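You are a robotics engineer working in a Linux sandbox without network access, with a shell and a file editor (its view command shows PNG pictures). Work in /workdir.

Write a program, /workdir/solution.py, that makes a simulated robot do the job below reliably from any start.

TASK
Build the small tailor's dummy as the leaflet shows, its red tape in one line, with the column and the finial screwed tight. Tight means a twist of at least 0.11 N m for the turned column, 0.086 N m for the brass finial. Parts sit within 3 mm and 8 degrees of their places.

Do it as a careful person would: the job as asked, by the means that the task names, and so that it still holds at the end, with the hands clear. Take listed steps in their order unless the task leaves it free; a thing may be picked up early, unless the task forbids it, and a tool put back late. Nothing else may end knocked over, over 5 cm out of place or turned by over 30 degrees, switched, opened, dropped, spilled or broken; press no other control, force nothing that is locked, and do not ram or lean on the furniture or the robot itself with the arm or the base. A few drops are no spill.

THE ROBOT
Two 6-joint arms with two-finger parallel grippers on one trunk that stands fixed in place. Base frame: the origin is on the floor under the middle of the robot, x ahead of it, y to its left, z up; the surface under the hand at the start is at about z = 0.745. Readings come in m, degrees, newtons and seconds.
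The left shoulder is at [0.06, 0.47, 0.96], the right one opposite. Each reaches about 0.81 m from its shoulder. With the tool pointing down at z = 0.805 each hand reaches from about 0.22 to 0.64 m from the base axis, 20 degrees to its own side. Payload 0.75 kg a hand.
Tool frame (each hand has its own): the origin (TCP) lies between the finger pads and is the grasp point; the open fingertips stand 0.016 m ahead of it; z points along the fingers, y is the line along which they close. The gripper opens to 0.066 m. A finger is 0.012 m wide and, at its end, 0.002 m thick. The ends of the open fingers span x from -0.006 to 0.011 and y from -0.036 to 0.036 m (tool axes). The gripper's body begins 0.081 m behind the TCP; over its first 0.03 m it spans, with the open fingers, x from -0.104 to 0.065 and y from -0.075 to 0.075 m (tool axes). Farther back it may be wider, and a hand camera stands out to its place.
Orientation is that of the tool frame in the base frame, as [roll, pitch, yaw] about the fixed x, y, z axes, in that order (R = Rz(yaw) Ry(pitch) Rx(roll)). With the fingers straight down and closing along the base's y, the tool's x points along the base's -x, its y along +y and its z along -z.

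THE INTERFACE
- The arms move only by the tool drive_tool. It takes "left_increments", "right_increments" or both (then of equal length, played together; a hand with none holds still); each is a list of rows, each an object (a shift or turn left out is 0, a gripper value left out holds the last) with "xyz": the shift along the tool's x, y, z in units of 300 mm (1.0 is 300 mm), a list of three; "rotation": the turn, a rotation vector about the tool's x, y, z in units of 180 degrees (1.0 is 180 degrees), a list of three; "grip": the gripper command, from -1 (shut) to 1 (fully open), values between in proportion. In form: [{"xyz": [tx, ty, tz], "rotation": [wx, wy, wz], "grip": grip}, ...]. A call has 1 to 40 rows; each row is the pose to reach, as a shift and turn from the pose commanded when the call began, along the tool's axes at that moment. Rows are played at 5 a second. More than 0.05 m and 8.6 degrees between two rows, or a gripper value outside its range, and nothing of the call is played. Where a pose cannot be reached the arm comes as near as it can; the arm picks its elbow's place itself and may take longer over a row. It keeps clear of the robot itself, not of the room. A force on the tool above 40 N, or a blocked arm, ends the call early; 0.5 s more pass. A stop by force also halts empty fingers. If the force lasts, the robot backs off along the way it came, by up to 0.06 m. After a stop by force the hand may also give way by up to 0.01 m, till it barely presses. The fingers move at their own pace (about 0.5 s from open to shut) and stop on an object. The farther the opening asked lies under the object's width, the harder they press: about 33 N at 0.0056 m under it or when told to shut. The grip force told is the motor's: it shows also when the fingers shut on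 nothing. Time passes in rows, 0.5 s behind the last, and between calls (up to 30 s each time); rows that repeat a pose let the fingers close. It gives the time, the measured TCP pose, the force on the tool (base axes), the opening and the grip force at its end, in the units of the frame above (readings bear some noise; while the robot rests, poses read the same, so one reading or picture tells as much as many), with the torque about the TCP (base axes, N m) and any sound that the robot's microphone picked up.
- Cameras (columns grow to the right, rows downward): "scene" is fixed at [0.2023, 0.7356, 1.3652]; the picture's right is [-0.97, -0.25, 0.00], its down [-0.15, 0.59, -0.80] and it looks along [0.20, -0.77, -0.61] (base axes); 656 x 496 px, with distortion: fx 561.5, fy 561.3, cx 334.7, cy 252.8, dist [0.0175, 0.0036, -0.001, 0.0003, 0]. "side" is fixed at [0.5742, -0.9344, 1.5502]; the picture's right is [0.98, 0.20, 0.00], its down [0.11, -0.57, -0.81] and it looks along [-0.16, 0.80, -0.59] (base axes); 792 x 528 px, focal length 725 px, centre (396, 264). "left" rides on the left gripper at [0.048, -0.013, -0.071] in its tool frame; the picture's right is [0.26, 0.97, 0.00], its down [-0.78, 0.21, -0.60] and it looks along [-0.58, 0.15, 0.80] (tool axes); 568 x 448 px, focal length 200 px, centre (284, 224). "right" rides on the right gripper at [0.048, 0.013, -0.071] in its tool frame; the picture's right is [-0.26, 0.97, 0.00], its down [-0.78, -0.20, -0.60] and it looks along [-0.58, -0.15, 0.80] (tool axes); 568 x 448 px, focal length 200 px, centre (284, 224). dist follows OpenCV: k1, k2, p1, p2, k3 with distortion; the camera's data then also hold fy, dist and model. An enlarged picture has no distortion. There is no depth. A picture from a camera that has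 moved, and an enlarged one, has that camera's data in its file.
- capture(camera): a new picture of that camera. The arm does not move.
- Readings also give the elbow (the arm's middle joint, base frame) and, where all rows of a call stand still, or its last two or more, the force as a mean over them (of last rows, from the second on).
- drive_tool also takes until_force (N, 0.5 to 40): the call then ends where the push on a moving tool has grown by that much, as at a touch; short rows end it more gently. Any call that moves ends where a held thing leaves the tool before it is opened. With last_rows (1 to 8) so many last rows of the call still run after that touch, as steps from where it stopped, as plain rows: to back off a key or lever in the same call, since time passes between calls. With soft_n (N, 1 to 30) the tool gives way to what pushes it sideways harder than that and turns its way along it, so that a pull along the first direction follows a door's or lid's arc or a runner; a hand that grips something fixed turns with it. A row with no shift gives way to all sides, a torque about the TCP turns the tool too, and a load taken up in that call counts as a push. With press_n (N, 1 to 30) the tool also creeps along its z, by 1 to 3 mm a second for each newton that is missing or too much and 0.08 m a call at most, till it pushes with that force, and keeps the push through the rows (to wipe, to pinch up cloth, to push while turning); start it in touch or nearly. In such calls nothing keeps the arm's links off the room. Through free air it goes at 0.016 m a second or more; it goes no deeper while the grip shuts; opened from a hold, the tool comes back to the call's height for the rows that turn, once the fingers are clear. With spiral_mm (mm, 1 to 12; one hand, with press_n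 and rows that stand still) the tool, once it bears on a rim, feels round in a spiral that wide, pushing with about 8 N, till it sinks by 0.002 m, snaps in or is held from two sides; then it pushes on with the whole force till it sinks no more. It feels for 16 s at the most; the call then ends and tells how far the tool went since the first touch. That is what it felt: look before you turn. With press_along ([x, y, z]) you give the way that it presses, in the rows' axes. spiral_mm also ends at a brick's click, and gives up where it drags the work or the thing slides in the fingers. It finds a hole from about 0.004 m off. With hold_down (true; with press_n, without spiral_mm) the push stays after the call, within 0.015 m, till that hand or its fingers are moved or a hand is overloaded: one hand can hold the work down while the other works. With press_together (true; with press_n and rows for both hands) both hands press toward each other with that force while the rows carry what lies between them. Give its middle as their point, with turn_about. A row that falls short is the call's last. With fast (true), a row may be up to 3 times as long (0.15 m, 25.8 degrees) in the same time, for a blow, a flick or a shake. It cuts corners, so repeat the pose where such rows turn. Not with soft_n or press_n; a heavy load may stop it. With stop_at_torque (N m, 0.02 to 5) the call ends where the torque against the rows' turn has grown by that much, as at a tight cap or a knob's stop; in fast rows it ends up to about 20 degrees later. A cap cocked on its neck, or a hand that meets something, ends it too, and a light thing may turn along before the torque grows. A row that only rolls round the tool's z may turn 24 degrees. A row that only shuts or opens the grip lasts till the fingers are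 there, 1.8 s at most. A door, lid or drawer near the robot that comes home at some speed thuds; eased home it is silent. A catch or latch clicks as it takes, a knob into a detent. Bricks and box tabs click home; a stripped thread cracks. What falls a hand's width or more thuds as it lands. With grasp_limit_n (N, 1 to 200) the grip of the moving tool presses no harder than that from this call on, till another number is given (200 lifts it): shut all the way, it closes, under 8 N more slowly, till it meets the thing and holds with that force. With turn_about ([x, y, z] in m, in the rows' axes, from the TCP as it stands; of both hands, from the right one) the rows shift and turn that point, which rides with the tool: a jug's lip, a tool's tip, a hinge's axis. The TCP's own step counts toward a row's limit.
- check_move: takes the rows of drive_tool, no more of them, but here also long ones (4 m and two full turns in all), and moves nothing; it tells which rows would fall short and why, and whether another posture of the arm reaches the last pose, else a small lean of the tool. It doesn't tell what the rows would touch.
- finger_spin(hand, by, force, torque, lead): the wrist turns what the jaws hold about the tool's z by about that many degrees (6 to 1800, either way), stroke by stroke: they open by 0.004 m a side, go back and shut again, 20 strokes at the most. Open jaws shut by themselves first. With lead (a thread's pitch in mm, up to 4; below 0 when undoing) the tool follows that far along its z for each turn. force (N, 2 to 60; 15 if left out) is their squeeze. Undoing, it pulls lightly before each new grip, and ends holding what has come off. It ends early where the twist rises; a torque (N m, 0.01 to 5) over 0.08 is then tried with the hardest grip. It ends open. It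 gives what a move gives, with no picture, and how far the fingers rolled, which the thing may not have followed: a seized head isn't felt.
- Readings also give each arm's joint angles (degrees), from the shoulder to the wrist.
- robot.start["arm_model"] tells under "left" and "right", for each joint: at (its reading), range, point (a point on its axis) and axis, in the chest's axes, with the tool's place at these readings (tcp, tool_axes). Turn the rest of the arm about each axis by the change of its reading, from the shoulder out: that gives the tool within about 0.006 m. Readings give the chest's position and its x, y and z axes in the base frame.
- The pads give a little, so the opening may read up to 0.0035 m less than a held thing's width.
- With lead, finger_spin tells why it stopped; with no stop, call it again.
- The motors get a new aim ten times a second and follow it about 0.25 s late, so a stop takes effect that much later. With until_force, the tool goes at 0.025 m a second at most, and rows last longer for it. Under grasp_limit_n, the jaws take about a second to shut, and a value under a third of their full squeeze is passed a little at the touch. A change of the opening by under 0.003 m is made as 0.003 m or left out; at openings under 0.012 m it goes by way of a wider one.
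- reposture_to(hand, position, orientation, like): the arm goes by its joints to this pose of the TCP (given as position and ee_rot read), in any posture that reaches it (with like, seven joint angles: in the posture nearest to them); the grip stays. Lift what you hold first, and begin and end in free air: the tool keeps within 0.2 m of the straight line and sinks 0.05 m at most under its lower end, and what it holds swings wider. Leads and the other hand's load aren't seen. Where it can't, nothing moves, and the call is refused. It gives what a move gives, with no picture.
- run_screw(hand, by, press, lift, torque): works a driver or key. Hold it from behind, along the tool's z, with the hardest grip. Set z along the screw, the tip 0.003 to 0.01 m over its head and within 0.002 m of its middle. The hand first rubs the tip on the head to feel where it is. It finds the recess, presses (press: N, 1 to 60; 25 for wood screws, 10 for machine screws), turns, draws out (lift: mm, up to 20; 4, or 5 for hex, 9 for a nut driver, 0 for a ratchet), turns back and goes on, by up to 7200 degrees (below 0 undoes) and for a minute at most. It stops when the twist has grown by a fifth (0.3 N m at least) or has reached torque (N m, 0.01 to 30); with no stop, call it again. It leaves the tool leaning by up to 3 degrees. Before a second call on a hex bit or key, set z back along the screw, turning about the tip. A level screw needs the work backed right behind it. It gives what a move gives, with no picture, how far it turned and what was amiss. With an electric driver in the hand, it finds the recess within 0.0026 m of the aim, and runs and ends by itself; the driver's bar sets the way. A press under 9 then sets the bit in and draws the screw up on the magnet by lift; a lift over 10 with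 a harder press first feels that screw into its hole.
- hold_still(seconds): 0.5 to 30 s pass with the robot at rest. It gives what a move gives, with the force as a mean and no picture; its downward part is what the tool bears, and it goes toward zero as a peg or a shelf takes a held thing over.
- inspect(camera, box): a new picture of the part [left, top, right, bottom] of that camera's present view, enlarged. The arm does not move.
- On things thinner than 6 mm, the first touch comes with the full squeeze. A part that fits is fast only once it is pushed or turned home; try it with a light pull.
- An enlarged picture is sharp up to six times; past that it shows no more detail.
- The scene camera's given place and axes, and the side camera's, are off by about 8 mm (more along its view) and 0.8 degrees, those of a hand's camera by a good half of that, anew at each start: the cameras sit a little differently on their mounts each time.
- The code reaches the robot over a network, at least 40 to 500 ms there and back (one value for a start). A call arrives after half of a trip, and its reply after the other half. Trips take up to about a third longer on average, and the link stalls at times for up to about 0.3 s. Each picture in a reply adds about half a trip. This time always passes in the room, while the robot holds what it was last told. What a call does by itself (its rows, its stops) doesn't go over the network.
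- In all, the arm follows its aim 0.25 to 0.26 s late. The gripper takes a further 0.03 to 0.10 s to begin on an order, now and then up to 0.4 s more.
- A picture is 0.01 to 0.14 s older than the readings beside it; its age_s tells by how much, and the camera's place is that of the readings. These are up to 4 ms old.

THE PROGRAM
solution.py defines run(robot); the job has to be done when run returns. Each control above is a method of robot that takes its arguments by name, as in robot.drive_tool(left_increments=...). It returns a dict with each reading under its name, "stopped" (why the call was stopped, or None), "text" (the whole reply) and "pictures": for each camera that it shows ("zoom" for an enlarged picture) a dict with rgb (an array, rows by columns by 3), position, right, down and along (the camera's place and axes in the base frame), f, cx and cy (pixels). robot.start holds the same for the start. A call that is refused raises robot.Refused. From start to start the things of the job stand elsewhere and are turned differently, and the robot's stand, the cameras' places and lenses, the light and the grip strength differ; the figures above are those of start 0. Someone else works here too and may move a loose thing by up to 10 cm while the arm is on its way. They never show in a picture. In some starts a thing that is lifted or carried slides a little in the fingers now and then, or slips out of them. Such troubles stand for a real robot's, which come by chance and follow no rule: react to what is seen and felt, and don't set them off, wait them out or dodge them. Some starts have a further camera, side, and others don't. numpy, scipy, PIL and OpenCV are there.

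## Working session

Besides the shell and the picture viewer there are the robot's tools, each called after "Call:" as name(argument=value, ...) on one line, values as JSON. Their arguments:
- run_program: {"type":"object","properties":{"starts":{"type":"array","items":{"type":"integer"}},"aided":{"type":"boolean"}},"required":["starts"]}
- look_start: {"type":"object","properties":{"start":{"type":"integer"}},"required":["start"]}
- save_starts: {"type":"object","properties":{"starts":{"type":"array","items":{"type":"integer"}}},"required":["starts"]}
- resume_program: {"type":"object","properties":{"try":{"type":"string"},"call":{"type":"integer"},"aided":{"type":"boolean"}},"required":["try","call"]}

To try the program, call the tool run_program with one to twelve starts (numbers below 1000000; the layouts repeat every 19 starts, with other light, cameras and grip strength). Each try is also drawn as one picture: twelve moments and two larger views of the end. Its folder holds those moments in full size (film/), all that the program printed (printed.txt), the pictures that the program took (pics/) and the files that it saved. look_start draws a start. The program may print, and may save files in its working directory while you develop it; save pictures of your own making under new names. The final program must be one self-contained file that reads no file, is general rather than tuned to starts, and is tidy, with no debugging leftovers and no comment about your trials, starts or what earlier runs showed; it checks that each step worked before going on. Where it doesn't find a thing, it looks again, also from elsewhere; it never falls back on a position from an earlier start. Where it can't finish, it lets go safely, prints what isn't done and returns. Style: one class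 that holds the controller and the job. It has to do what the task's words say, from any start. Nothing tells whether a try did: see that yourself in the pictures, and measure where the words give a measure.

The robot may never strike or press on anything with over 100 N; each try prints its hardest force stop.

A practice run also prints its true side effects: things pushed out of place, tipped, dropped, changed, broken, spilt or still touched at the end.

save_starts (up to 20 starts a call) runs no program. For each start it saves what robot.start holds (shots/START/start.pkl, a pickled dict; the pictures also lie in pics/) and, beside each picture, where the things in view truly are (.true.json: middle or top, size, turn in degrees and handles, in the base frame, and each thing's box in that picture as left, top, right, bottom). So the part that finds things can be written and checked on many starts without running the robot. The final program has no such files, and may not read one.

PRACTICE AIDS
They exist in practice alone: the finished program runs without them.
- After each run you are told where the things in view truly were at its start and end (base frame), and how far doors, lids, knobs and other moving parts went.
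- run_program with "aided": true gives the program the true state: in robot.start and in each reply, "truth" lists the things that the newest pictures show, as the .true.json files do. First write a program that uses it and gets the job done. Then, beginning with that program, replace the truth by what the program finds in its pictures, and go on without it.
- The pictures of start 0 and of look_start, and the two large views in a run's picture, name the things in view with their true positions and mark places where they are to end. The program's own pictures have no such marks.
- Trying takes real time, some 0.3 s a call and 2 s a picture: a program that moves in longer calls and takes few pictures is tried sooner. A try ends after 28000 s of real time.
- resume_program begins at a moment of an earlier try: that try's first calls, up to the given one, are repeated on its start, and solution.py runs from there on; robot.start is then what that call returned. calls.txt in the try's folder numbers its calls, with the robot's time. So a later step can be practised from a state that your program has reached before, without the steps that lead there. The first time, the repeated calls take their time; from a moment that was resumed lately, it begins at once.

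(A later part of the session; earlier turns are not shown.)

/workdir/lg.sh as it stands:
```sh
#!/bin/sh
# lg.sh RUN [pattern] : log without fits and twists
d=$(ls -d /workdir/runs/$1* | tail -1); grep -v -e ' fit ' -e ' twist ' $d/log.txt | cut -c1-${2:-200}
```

```bash
cd /workdir; ./lg.sh 035_start16 190 | awk 'NR>18' | head -120
```

```text
[77 t66] take left 0 collar(2.3,4,0,0,0.1) collar [0.375, 0.197, 0.75] yaw 13.0 tilt 0
[91 t84] held gap 41.6 collar(1.1,2.8,-0,0,0.1) collar [0.376, 0.198, 0.75] yaw 13.0 tilt 0
[94 t86] check_hold collar(1.5,3.3,-0.6,0,-0.8) -> collar(2.2,3.6,0.9,0,1) moved (0.7,0,0.6,1.1,1.5,-0) gap 41.6
[94 t86] put collar [0.38 0.1  0.74]
[98 t89] check_hold collar(2,3.1,0.7,0,-1.8) -> collar(2.2,3,0.6,0,-1.6) moved (0.2,-0.1,-0.4,0.1,0.1,0) gap 41.6
[100 t92] creep left 1 (0.7,0,8.2) -> (0.6,1.1,1.4) [-2.2, 2.9, 4.8]
[104 t95] put done collar(1.1,1.5,-0,0,0) collar [0.379, 0.099, 0.75] yaw 9.0 tilt 0
[105 t95] take left 0 foot(1.5,2.5,-0.1,0,0) foot [0.395, 0.34, 0.76] yaw -28.0 tilt 0
[115 t104] forget foot(66.4,-25.6,-0.1,0,0.1) confirm
[115 t104] recover Trouble('the foot is not where it was') confirm:1647 < take_hold:1668 < slide_foot:1762
[122 t110] found scene foot(0.9,1.8,-0.1,0,0) 
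[122 t110] take left 0 foot(0.9,1.8,-0.1,0,0) foot [0.33, 0.368, 0.76] yaw -25.0 tilt 0
[132 t122] held gap 7.1 foot(1.8,1.8,-0.1,0,0) foot [0.329, 0.368, 0.76] yaw -25.0 tilt 0
[133 t129] creep left 1 (53.8,137.3,-1) -> (15.1,24.5,-0.8) [5.1, 16.1, 8.1]
[134 t130] creep left 1 (0,0,0) -> (-3,-4.8,-0) [0.5, -4.4, -6.8]
[138 t133] slid foot(1.9,1.3,-0.1,0,0) foot [0.285, 0.252, 0.76] yaw -20.0 tilt 0
[139 t133] take left 15 column(1.3,1.9,-0.1,-0.5,0.2) column [0.466, 0.19, 0.761] yaw 50.0 tilt 93
[151 t147] held gap 8.4 column(1.3,1.6,-0.1,10.3,0.4) column [0.466, 0.19, 0.761] yaw 39.0 tilt 93
[154 t149] check_hold column(1.5,0.9,-0.2,6.1,0.5) -> column(1.3,1.5,0.1,6.1,0.7) moved (0.6,0.1,-0,0.3,0,0) gap 8.4
[154 t149] put column [0.42 0.18 0.74]
[159 t156] check_hold column(4.1,-5,-0.6,0,-13.8) -> column(4.1,-3.8,-1.5,0,-13.8) moved (0,-0,0,-0,0,-0) gap 8.4
[161 t160] creep left 1 (-1.1,0.7,6.8) -> (1.8,-1.5,3.1) [-2.3, 1.6, 5.5]
[165 t163] forget column(7,-13,0,0,0) confirm
[165 t163] recover Trouble('the column is not where it was') confirm:1647 < put:1697 < relay:1705 < prepare:1732
[173 t170] found scene column(1.6,2,0,0,0) 
[173 t170] misfit column aside 140.5 above -22.2 lean 0.0 turn 0.0 column(1.6,2,0,0,0) column [0.413, 0.193, 0.785] yaw 101.0 tilt 0 []
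[177 t180] watch left True
[182 t185] watch left True
[184 t185] take left 54 chest(1.9,2,0.5,0,0) chest [0.376, -0.154, 0.768] yaw -95.0 tilt 0
[195 t200] held gap 12.0 chest(0.8,2.2,-0.5,0.1,0.1) chest [0.377, -0.154, 0.769] yaw -95.0 tilt 0
[198 t202] check_hold chest(1.2,2.3,0.2,-0.1,0.3) -> chest(1.6,2.1,0.7,0.3,0.8) moved (1,-0,0.4,-0.5,0.2,0.4) gap 12.0
[198 t202] put chest [0.48 0.28 0.74]
[204 t218] check_hold chest(0.7,2.1,2.5,-0.3,-1.4) -> chest(0.7,3,-0.6,-0.1,-0.2) moved (-0.4,0.8,-2.9,0.9,-0.7,0) gap 11.8
[205 t218] STOPPED stopped in row 4 (left hand): the held thing left the tool; the commanded pose is now the measured one
[205 t220] recover Trouble('the left arm was stopped: stopped in row 4 (left hand): the held thing left the tool; the commanded pose is now the measured one') move_joints:1151 < move:1163 < 
[205 t220] forget chest(-1.1,1.5,7.7,0.1,0.2) put_back
[220 t233] found left chest(2,1.9,0.5,0.3,0) 
[220 t233] misfit column aside 140.4 above -22.2 lean 0.0 turn 0.0 column(1.6,2,0,0,0) column [0.413, 0.193, 0.785] yaw 101.0 tilt 0 []
[224 t257] watch left True
[227 t257] ADD column
[227 t257] misfit column aside 140.3 above -22.2 lean 0.0 turn 0.0 column(1.6,1.9,0,0,0) column [0.413, 0.193, 0.785] yaw 101.0 tilt 0 []
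[227 t257] take left 0 column(1.6,1.9,0,0,0) column [0.413, 0.193, 0.785] yaw 101.0 tilt 0
[237 t272] held gap 27.9 column(1.6,1.7,-1,0,0.1) column [0.413, 0.193, 0.786] yaw 101.0 tilt 0
[240 t273] check_hold column(0.9,1.5,-0.3,0,-0.8) -> column(1.1,2,-0.1,0,-0.3) moved (-0.3,-0.1,-0,0.1,0.5,-0) gap 27.9
[248 t291] watch right True
[257 t291] check_hold column(0.9,1,0.8,0,-3.6) -> column(1.7,1.2,-0.7,0,0.3) moved (-3.6,-0.2,-1.2,-0,3.9,0) gap 27.7
[261 t294] check_hold column(1.5,1.7,-0.7,0,0) -> column(1.9,1.5,-0.6,0,0.2) moved (-0.2,0.1,0.2,-0,0,-0.1) gap 27.7
[269 t304] creep left 1 (-0.3,0.2,8) -> (-0.1,-0.2,2.3) [-1.2, 1.8, 12.0]
[269 t304] misfit column aside 0.4 above 4.3 lean 0.2 turn 0.0 column(1.6,1.1,-1.5,0,0.2) column [0.285, 0.252, 0.813] yaw -86.0 tilt 0 [[-1.2, 1.8, 12.0]]
[274 t312] misfit column aside 5.6 above 1.9 lean 6.0 turn 0.0 column(1.2,2.6,-3.1,0,6) column [0.285, 0.252, 0.812] yaw 4.0 tilt 0 [[-0.6, 0.0, 3.5]]
[276 t321] misfit column aside 0.6 above 1.2 lean 0.1 turn 0.0 column(1.2,1.1,-4.6,0,0.1) column [0.285, 0.252, 0.813] yaw -87.0 tilt 0 [[-1.8, -0.4, 4.1]]
[277 t322] creep left 1 (0,0,-14.4) -> (-0,0.6,-1.1) [-0.4, 1.0, -1.6]
[283 t322] check_hold column(0.7,1.3,-4.6,0,-0.9) -> column(1.2,1.1,-1.2,0,-0.8) moved (-0.5,-0,2.5,0.1,0.1,0.1) gap 27.5
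[287 t324] check_hold column(1.2,0.8,-1.7,0,-0.6) -> column(2.2,1.8,-0.5,0,-0.3) moved (0.1,-0.8,0.1,0.2,0.1,-0.4) gap 27.5
[295 t335] creep left 1 (0.7,0,8) -> (-0.7,0.9,1.6) [-0.6, 2.0, 12.3]
[295 t335] misfit column aside 1.3 above 3.6 lean 0.2 turn 0.0 column(0.5,2.4,-2.2,0,0.2) column [0.285, 0.253, 0.813] yaw -86.0 tilt 0 [[-0.6, 2.0, 12.3]]
[300 t343] misfit column aside 7.5 above -0.1 lean 6.5 turn 0.0 column(-0.9,3.6,-5.1,0,6.5) column [0.285, 0.253, 0.812] yaw 2.0 tilt 0 [[0.4, -2.0, 0.2]]
[302 t352] misfit column aside 5.4 above -2.3 lean 0.8 turn 0.0 column(0.7,2.8,-8.1,0,0.8) column [0.282, 0.255, 0.813] yaw -85.0 tilt 0 [[-1.3, 1.8, -1.8]]
[303 t353] creep left 1 (0,0,-17.9) -> (-5.1,4.9,-10.5) [0.8, 0.0, -17.7]
[315 t353] forget foot(2.2,-5.5,-8.1,0,-2.8) insert
[315 t353] recover Trouble('the foot is not where it was') insert:1841 < add:1981 < build:2004
[316 t357] creep left 1 (0,0,-30) -> (-4.5,4.7,-10.1) [-0.6, -0.5, -17.7]
[316 t357] put column [0.41 0.19 0.74]
[323 t365] check_hold column(1.8,1,-7.9,0,0.9) -> column(3.9,-2.2,-4.5,0,2.7) moved (1.4,-2.2,3.3,1.8,0.4,0.8) gap 25.4
[324 t365] STOPPED stopped in row 4 (left hand): the force on the tool passed its limit at 41 N (the readings are from after the stop); the commanded pose is now the measured one
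[325 t369] creep left 1 (0,0,-30) -> (-5.6,5.4,-22.9) [1.6, 0.0, -17.2]
[325 t369] put column [0.41 0.19 0.74]
[331 t371] check_hold column(3.5,-3.4,-4.1,0,1.6) -> column(4.1,-3.1,-4,0,2.6) moved (0.6,0.5,0,1,0.1,1) gap 25.4
[332 t371] STOPPED stopped in row 4 (left hand): the force on the tool passed its limit at 43 N (the readings are from after the stop); the commanded pose is now the measured one
[332 t374] forget column(4.3,-4.1,-4.5,0,1.3) withdraw
[367 t397] SOUND heard: thud
[367 t399] watch left True
[376 t399] found scene foot(1,2.4,-0.1,0,0.1) 
[379 t399] take left 0 foot(1,2.4,-0.1,0,0.1) foot [0.247, 0.305, 0.76] yaw -139.0 tilt 0
[385 t409] STOPPED stopped in row 4 (left hand): the force on the tool passed its limit at 54 N (the readings are from after the stop); the commanded pose is now the measured one
[385 t411] recover Trouble('the left arm was stopped: stopped in row 4 (left hand): the force on the tool passed its limit at 54 N (the readings are from after the stop); the commanded pose 
[397 t419] take left 0 foot(0.9,2,-0.1,0,0.2) foot [0.247, 0.305, 0.76] yaw -139.0 tilt 0
[403 t428] STOPPED stopped in row 4 (left hand): the force on the tool passed its limit at 58 N (the readings are from after the stop); the commanded pose is now the measured one
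[403 t429] recover Trouble('the left arm was stopped: stopped in row 4 (left hand): the force on the tool passed its limit at 58 N (the readings are from after the stop); the commanded pose 
[413 t433] take left -30 foot(0.9,2.1,-0.1,0,0.3) foot [0.247, 0.305, 0.76] yaw -139.0 tilt 0
[422 t445] STOPPED stopped in row 6 (left hand): the force on the tool passed its limit at 52 N (the readings are from after the stop); the commanded pose is now the measured one
[422 t448] recover Trouble('the left arm was stopped: stopped in row 6 (left hand): the force on the tool passed its limit at 52 N (the readings are from after the stop); the commanded pose 
[435 t457] take left 0 foot(1.1,2,-0.2,0,0.4) foot [0.247, 0.305, 0.76] yaw -139.0 tilt 0
[441 t466] STOPPED stopped in row 3 (left hand): the force on the tool passed its limit at 47 N (the readings are from after the stop); the commanded pose is now the measured one
[441 t467] recover Trouble('the left arm was stopped: stopped in row 3 (left hand): the force on the tool passed its limit at 47 N (the readings are from after the stop); the commanded pose 
[451 t471] take left 0 foot(1.1,1.8,-0.2,0,0.6) foot [0.247, 0.305, 0.76] yaw -139.0 tilt 0
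[454 t476] STOPPED stopped in row 12 (left hand): the force on the tool passed its limit at 43 N (the readings are from after the stop); the commanded pose is now the measured one
[454 t479] recover Trouble('the left arm was stopped: stopped in row 12 (left hand): the force on the tool passed its limit at 43 N (the readings are from after the stop); the commanded pose
[466 t483] take left 0 foot(1.1,1.8,-0.2,0,0.6) foot [0.247, 0.305, 0.76] yaw -139.0 tilt 0
[472 t494] STOPPED stopped in row 3 (left hand): the force on the tool passed its limit at 54 N (the readings are from after the stop); the commanded pose is now the measured one
[472 t495] recover Trouble('the left arm was stopped: stopped in row 3 (left hand): the force on the tool passed its limit at 54 N (the readings are from after the stop); the commanded pose 
[484 t501] take left 30 foot(1,1.7,-0.2,0,0.6) foot [0.247, 0.305, 0.76] yaw -139.0 tilt 0
[493 t511] STOPPED stopped in row 6 (left hand): the force on the tool passed its limit at 48 N (the readings are from after the stop); the commanded pose is now the measured one
[493 t513] recover Trouble('the left arm was stopped: stopped in row 6 (left hand): the force on the tool passed its limit at 48 N (the readings are from after the stop); the commanded pose 
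[506 t520] take left 30 foot(1,2.1,-0.2,0,0.7) foot [0.247, 0.305, 0.76] yaw -139.0 tilt 0
[521 t540] recover Trouble('the fingers did not close on the foot as they should') take_hold:1672 < slide_foot:1762 < place_foot:1754
[533 t548] take left 0 foot(15,6.1,-0.2,0,0.8) foot [0.233, 0.301, 0.76] yaw -139.0 tilt 0
[536 t553] STOPPED stopped in row 12 (left hand): the force on the tool passed its limit at 40 N (the readings are from after the stop); the commanded pose is now the measured one
[536 t556] recover Trouble('the left arm was stopped: stopped in row 12 (left hand): the force on the tool passed its limit at 40 N (the readings are from after the stop); the commanded pose
[536 t556] EXC RuntimeError('enough') build:109 < run:2046 < job:67 < launch:116
[536 t556] end cpu 80 hip 101 wai 55 che -64 sho 13 nec -15
```

View /workdir/runs/035_start16/film.png

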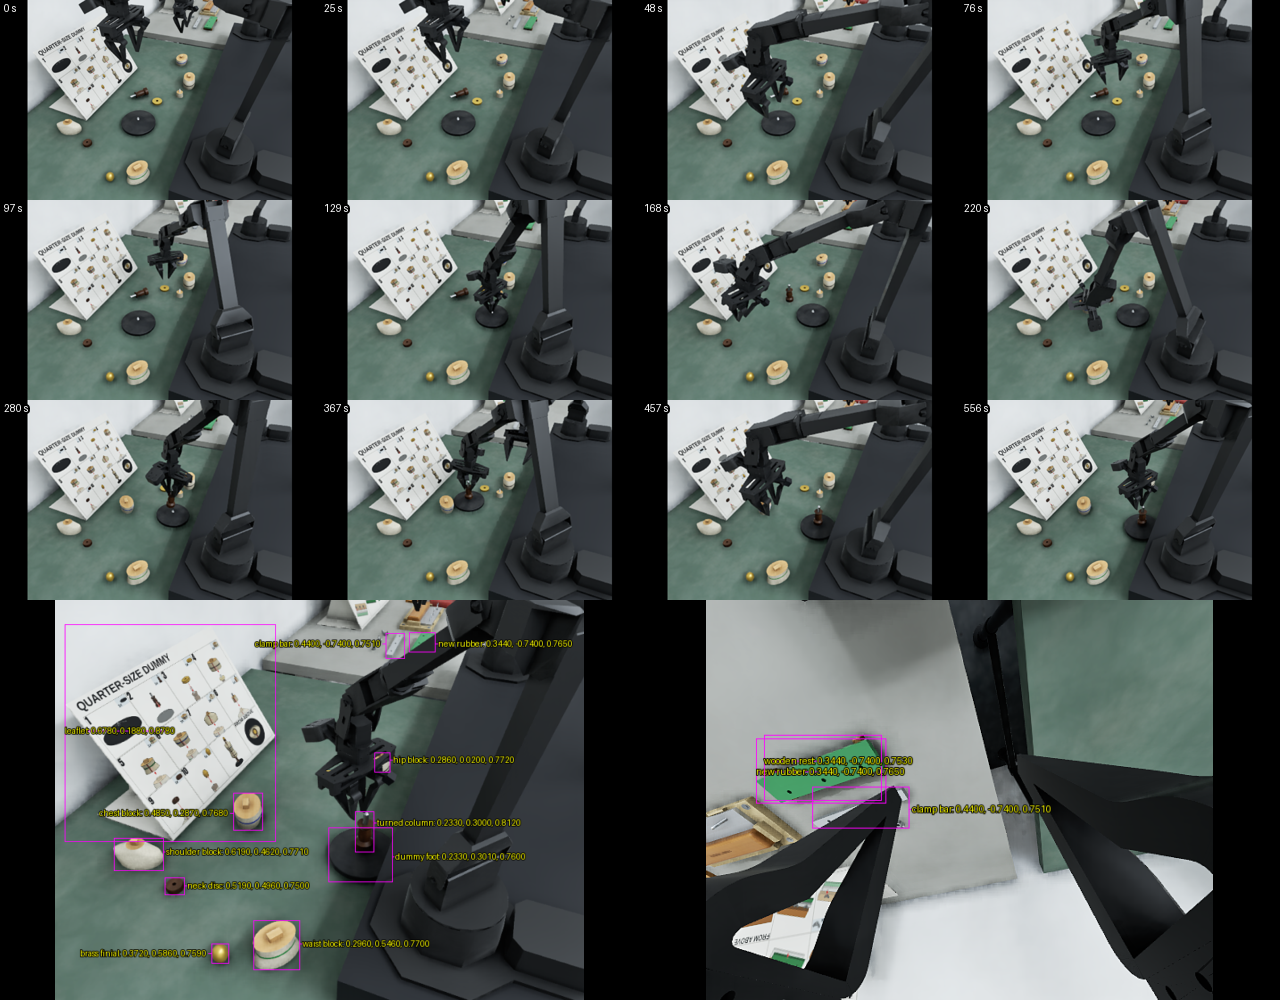

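```bash
cd /workdir; ./lg.sh 035_start14 200 | awk '{n=substr($1,2)+0} n>880 && n<1210' | cut -c1-200; echo; ./lg.sh 035_start14 200 | awk '{n=substr($1,2)+0} n>90 && n<275' | cut -c1-200
```

```text
[883 t1076] check_hold finial(-0.2,5.9,2.2,0,-0.5) -> finial(-0.5,6.6,-0.2,0,-0) moved (0.4,-0.3,-1.1,0.4,0.4,0.1) gap 23.3
[887 t1080] check_hold finial(-0.4,5.9,0.2,0,0.2) -> finial(-0.8,6,0.2,0,0.1) moved (-0,0,0,-0.2,0.2,-0) gap 23.1
[893 t1089] creep left 1 (0,0,5.6) -> (0.1,-0.3,3.8) [1.3, -2.5, 3.5]
[893 t1089] misfit finial aside 0.5 above 6.1 lean 0.4 turn 0.0 finial(-0.2,5.6,0.2,0,0.4) finial [0.337, 0.119, 1.049] yaw 177.0 tilt 0 [[1.3, -2.5, 3.5]]
[898 t1097] misfit finial aside 2.3 above 6.4 lean 0.5 turn 0.0 finial(0.3,6.9,0.5,0,0.5) finial [0.335, 0.12, 1.049] yaw -96.0 tilt 0 [[0.6, 1.3, -1.6]]
[900 t1106] misfit finial aside 1.3 above 7.2 lean 0.9 turn 0.0 finial(0.2,5.4,1.3,0,-0.1) finial [0.336, 0.121, 1.049] yaw 177.0 tilt 1 [[0.9, -0.5, -2.0]]
[901 t1108] creep left 1 (0,0,-7.3) -> (-0.1,0.4,-1.8) [-1.2, 2.0, -2.7]
[918 t1108] check_hold finial(0,6.5,1.1,0,-0.1) -> finial(-0.4,6.4,0.7,0,0.2) moved (0,-0.1,-0.1,-0.4,0.2,0.1) gap 23.1
[922 t1113] check_hold finial(-0.2,6.3,0.5,0,-0.9) -> finial(-0.4,6.4,0.4,0,-0.5) moved (-0.1,-0.1,0.1,-0.5,0.4,-0) gap 23.1
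[926 t1119] creep left 1 (-0.4,0.3,6.3) -> (-0.1,0.3,3.9) [2.3, -3.7, 2.7]
[926 t1119] misfit finial aside 0.1 above 6.2 lean 0.7 turn 0.0 finial(-0.5,5.8,0.5,0,-0.3) finial [0.339, 0.126, 1.049] yaw 177.0 tilt 1 [[2.3, -3.7, 2.7]]
[931 t1127] misfit finial aside 1.7 above 6.7 lean 1.7 turn 0.0 finial(-0.2,5.9,1,0,0.7) finial [0.338, 0.127, 1.049] yaw -95.0 tilt 1 [[0.2, -0.2, -0.2]]
[933 t1137] misfit finial aside 0.9 above 7.1 lean 0.5 turn 0.0 finial(0.2,5.6,1.4,0,-0.5) finial [0.338, 0.127, 1.049] yaw 177.0 tilt 1 [[0.6, 0.0, 0.7]]
[934 t1138] creep left 1 (0,0,-7.4) -> (-0.1,-0.5,-2.4) [-1.6, 1.4, -2.2]
[943 t1138] check_hold finial(0.2,5.8,1.5,0,-0.4) -> finial(-0.3,6,0.2,0,-0) moved (0.1,0,-0.2,0.4,0.1,0.1) gap 23.1
[947 t1142] check_hold finial(-0.3,6.2,0.9,0,-0.7) -> finial(-0.3,6.3,0.9,0,-0.5) moved (-0.2,-0.1,-0,-0.4,0.4,0.1) gap 23.1
[950 t1146] creep left 1 (0.1,-0.2,5.7) -> (0.7,-0.8,4.2) [1.1, -3.0, 6.7]
[950 t1146] misfit finial aside 1.2 above 6.5 lean 0.4 turn 0.0 finial(-0.4,5.7,0.8,0,-2.6) finial [0.341, 0.13, 1.049] yaw 177.0 tilt 3 [[1.1, -3.0, 6.7]]
[955 t1154] misfit finial aside 0.8 above 6.3 lean 0.6 turn 0.0 finial(-0,6.7,0.6,0,-1.4) finial [0.34, 0.129, 1.049] yaw -92.0 tilt 2 [[1.4, -2.1, 4.5]]
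[957 t1163] misfit finial aside 0.8 above 6.1 lean 1.2 turn 0.0 finial(0,6.5,0.4,0,-1.8) finial [0.34, 0.131, 1.049] yaw 179.0 tilt 3 [[-1.5, 0.3, 5.7]]
[958 t1164] creep left 1 (0,0,-8.4) -> (-0.1,0.3,-1.9) [-1.6, 2.2, -1.4]
[972 t1164] forget disc(-0.2,5,-6.9,0,-0.5) insert
[972 t1164] recover Trouble('the disc is not where it was') insert:1841 < add:1981 < build:2004
[973 t1170] creep left 1 (0,0,-30) -> (0.1,0.5,-2.1) [-1.7, 2.1, -1.6]
[973 t1170] put finial [0.52 0.19 0.75]
[980 t1178] check_hold finial(0.3,6.4,0.3,0,-3.6) -> finial(-0.1,5.8,0.9,0,-1.7) moved (-0.4,0.3,0.6,1.6,2.2,0) gap 22.9
[982 t1181] STOPPED stopped in row 15 (left hand): the force on the tool passed its limit at 40 N (the readings are from after the stop); the commanded pose is now the measured one
[983 t1187] creep left 1 (0,0,-30) -> (0.9,-0.4,3.1) [0.9, -0.4, -2.0]
[983 t1187] put finial [0.52 0.19 0.75]
[988 t1189] check_hold finial(1.2,5.3,-9.7,0,-5.5) -> finial(1.3,5.6,-9.8,0,-5.6) moved (0,-0,0,0,0,0) gap 20.2
[990 t1191] STOPPED stopped in row 12 (left hand): the force on the tool passed its limit at 42 N (the readings are from after the stop); the commanded pose is now the measured one
[990 t1194] forget finial(1.8,5.8,-9.5,0,-1.3) withdraw
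[1004 t1210] found scene disc(-4.8,0.4,-22.2,0,0) 
[1012 t1210] ADD disc
[1012 t1210] misfit disc aside 196.0 above -274.3 lean 0.0 turn 0.0 disc(-4.8,0.4,-22.2,0,0) disc [0.537, 0.173, 0.772] yaw -64.0 tilt 0 []
[1012 t1210] take left -15 disc(-4.8,0.4,-22.2,0,0) disc [0.537, 0.173, 0.772] yaw -64.0 tilt 0
[1023 t1225] forget disc(-4.6,0.3,-22.2,0,0) confirm
[1023 t1225] recover Trouble('the disc is not where it was') confirm:1647 < take_hold:1668 < pick:1677 < add:1980
[1034 t1236] found scene disc(-4.8,0.4,-22.2,0,0) 
[1042 t1236] ADD disc
[1042 t1236] misfit disc aside 196.0 above -274.3 lean 0.0 turn 0.0 disc(-4.8,0.4,-22.2,0,0) disc [0.537, 0.173, 0.772] yaw -64.0 tilt 0 []
[1042 t1236] take left -15 disc(-4.8,0.4,-22.2,0,0) disc [0.537, 0.173, 0.772] yaw -64.0 tilt 0
[1053 t1254] held gap 29.3 disc(-2.7,7.3,-22.2,0,-1) disc [0.535, 0.166, 0.772] yaw -63.0 tilt 1
[1058 t1256] check_hold disc(-2.5,8.2,-22.4,0,-0.8) -> disc(-4.2,2,-19.8,0,3.6) moved (-1.1,-5.8,2.1,4.4,-1.9,0) gap 29.3
[1065 t1271] watch right True
[1073 t1271] forget neck(-6.7,3.5,-55.8,159.1,-0.5) insert
[1073 t1271] recover Trouble('the neck is not where it was') insert:1841 < add:1981 < build:2004
[1074 t1275] creep left 1 (0,0,-30) -> (0.4,0.7,-0.4) [-1.1, 1.3, -2.0]
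[1074 t1275] put disc [0.53 0.17 0.75]
[1083 t1281] check_hold disc(-4.4,0.1,-20.1,0,-4) -> disc(1.7,6,-1,0,0.6) moved (6.7,5.4,18.4,-4.5,-0.9,-0.1) gap 29.3
[1085 t1287] creep left 1 (4.4,-0.4,21.8) -> (5,-0.5,21.2) [-16.9, 11.3, 31.0]
[1089 t1291] put done disc(-4.2,2.2,-22.2,0,0) disc [0.534, 0.167, 0.772] yaw -62.0 tilt 0
[1105 t1304] found scene finial(0.8,8.1,0.5,0,0) 
[1132 t1304] ADD neck
[1136 t1326] watch left True
[1159 t1346] watch right True
[1183 t1367] watch left True
[1191 t1367] found left neck(-194.5,-28.1,250.9,130.9,6.4) 
[1191 t1367] FALSE FIND left neck(-194.5,-28.1,250.9,130.9,6.4)
[1191 t1367] misfit neck aside 2.5 above -1.2 lean 6.4 turn 0.1 neck(-194.5,-28.1,250.9,130.9,6.4) neck [0.534, 0.167, 0.764] yaw 116.0 tilt 0 []
[1199 t1367] forget neck(-194.1,-28.3,251.1,130.9,6.4) verify
[1199 t1367] recover Trouble('the neck did not stay on') verify:1966 < add:1972 < build:2004

[98 t90] held gap 8.5 column(0,5,0.3,15.4,0.8) column [0.286, 0.03, 0.761] yaw -105.0 tilt 93
[101 t91] check_hold column(0.1,4.9,0.2,13.5,0.7) -> column(0.4,4.8,0.3,13.2,0.5) moved (0.1,-0.2,-0.9,-0.1,-0.3,-0) gap 8.5
[101 t91] put column [0.26 0.02 0.74]
[106 t101] check_hold column(-0,4.9,0.7,0,-0.7) -> column(0.3,4.9,0.4,0,-0.3) moved (-0.2,-0.7,-0.9,-0.9,0.1,0) gap 8.5
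[107 t102] recover Trouble('the right arm was stopped: out of reach') move_joints:1151 < move:1163 < put:1690 < relay:1705
[108 t104] creep right 1 (0,0,-30) -> (-1.1,1.3,-3.8) [1.8, 1.0, -3.0]
[108 t104] put column [0.29 0.07 0.76]
[113 t113] check_hold column(1.2,5.6,0.2,57.9,-0.5) -> column(0.5,5,0.6,59.1,-0.2) moved (-0.2,-0.2,-0.1,0.3,0.1,0) gap 8.5
[115 t116] creep right 1 (-0.3,-0.1,6) -> (0.4,-0.6,0.5) [-0.6, -2.0, 2.5]
[119 t119] put done column(0.9,5.8,0.6,79.9,-0.2) column [0.284, 0.028, 0.761] yaw -169.0 tilt 93
[123 t127] take right 15 column(0.9,5.8,0.6,79.9,-0.2) column [0.284, 0.028, 0.761] yaw -169.0 tilt 93
[135 t142] held gap 8.5 column(0.9,5.8,0.2,77,0.4) column [0.284, 0.028, 0.761] yaw -166.0 tilt 93
[138 t144] check_hold column(0.7,5.6,0.2,78.8,-0) -> column(0.8,5.2,0.1,78.9,-0.1) moved (-0.2,-0.2,-0.7,-0.1,0,0) gap 8.5
[138 t144] put column [0.26 0.02 0.74]
[143 t153] check_hold column(2.1,5.5,-1.1,0,-0.6) -> column(1.1,4.7,-0.2,0,-0.1) moved (0.2,0,-0,-0.5,-0,0) gap 8.5
[144 t155] recover Trouble('the right arm was stopped: out of reach') move_joints:1151 < move:1163 < put:1690 < relay:1705
[145 t157] creep right 1 (0,0,-30) -> (-0.9,1.1,-3.4) [0.5, 1.4, -2.6]
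[145 t157] put column [0.28 0.07 0.76]
[152 t166] check_hold column(0.8,2.5,0.3,77.1,-1) -> column(0.5,5.8,1.2,77,-0.4) moved (0.2,0.6,-3.8,0.4,-0.2,0) gap 8.5
[154 t170] creep right 1 (-1.7,-0.1,7.4) -> (-1.5,-0.8,1.2) [-2.2, -3.3, 4.2]
[158 t173] put done column(1.2,5.5,0.6,79.2,-0.3) column [0.283, 0.027, 0.761] yaw -168.0 tilt 93
[162 t181] take right 30 column(1.2,5.5,0.6,79.2,-0.3) column [0.283, 0.027, 0.761] yaw -168.0 tilt 93
[173 t195] held gap 8.5 column(2.2,5.5,0.4,78.5,-0.2) column [0.282, 0.027, 0.761] yaw -167.0 tilt 93
[176 t197] check_hold column(1.5,5.4,1.1,78.9,-0.3) -> column(0.8,5.5,1.2,78.4,-0.2) moved (-0.5,-0,-0.9,0,-0.5,0) gap 8.5
[176 t197] put column [0.26 0.02 0.74]
[181 t206] check_hold column(1.6,4.5,-0.5,0,-0.7) -> column(0.3,5.5,-0.3,0,-0.4) moved (-0.2,0,-0,-0.1,0.2,0) gap 8.5
[183 t210] creep right 1 (1.3,-0.2,6.3) -> (1.1,-0.4,0.8) [-0.3, -2.3, 2.0]
[187 t213] put done column(0.9,4.9,0,0,0) column [0.259, 0.015, 0.785] yaw -73.0 tilt 0
[188 t213] take left 0 disc(0.2,5.1,-0.3,0,0) disc [0.393, 0.07, 0.75] yaw 158.0 tilt 0
[200 t230] forget disc(63.2,-59.9,-0.3,0,0) confirm
[200 t230] recover Trouble('the disc is not where it was') confirm:1647 < take_hold:1666 < pick:1677 < relay:1704
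[206 t238] found scene disc(0.8,5.3,-0.3,0,0) 
[206 t238] take left 0 disc(0.8,5.3,-0.3,0,0) disc [0.33, 0.135, 0.75] yaw 159.0 tilt 0
[218 t253] held gap 28.7 disc(-0.4,5.3,-0.3,0,0) disc [0.331, 0.135, 0.75] yaw 156.0 tilt 0
[221 t255] check_hold disc(-0.5,5.9,-0.1,0,0.3) -> disc(-0.2,5.5,0.7,0,1.8) moved (0.5,-0.3,0.6,-1.8,0.6,-0) gap 28.7
[221 t255] put disc [0.44 0.3  0.74]
[227 t260] check_hold disc(-0.9,5.7,-0.3,0,-1.8) -> disc(-1.3,5.4,0.2,0,-1.8) moved (-0,-0,0.1,0.2,0.3,0) gap 28.7
[229 t264] creep left 1 (0.2,0.6,7) -> (0.2,-0,1.5) [-1.4, 1.8, 7.6]
[233 t268] put done disc(-0.8,5.3,-0.3,0,0) disc [0.441, 0.295, 0.75] yaw 87.0 tilt 0
[234 t268] take right -42 foot(1,5.9,-0.1,0,0) foot [0.476, -0.073, 0.76] yaw 65.0 tilt 0
[252 t293] held gap 7.2 foot(0.9,6.1,-0.1,0,0.1) foot [0.476, -0.073, 0.76] yaw 65.0 tilt 0
[254 t301] STOPPED stopped in row 3 (right hand): the held thing left the tool; the commanded pose is now the measured one
[255 t304] creep right 1 (0,0,0) -> (0,0,0) [0.4, -1.0, 0.4]
[261 t308] forget foot(-68.8,58.4,-0.1,0,0) confirm
[261 t308] recover Trouble('the foot is not where it was') confirm:1647 < slide_foot:1769 < place_foot:1754 < build:1999
[268 t317] found scene foot(0.5,5.9,-0.1,0,0) 
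[268 t317] take left 15 foot(0.5,5.9,-0.1,0,0) foot [0.42, 0.043, 0.76] yaw 75.0 tilt 0
```

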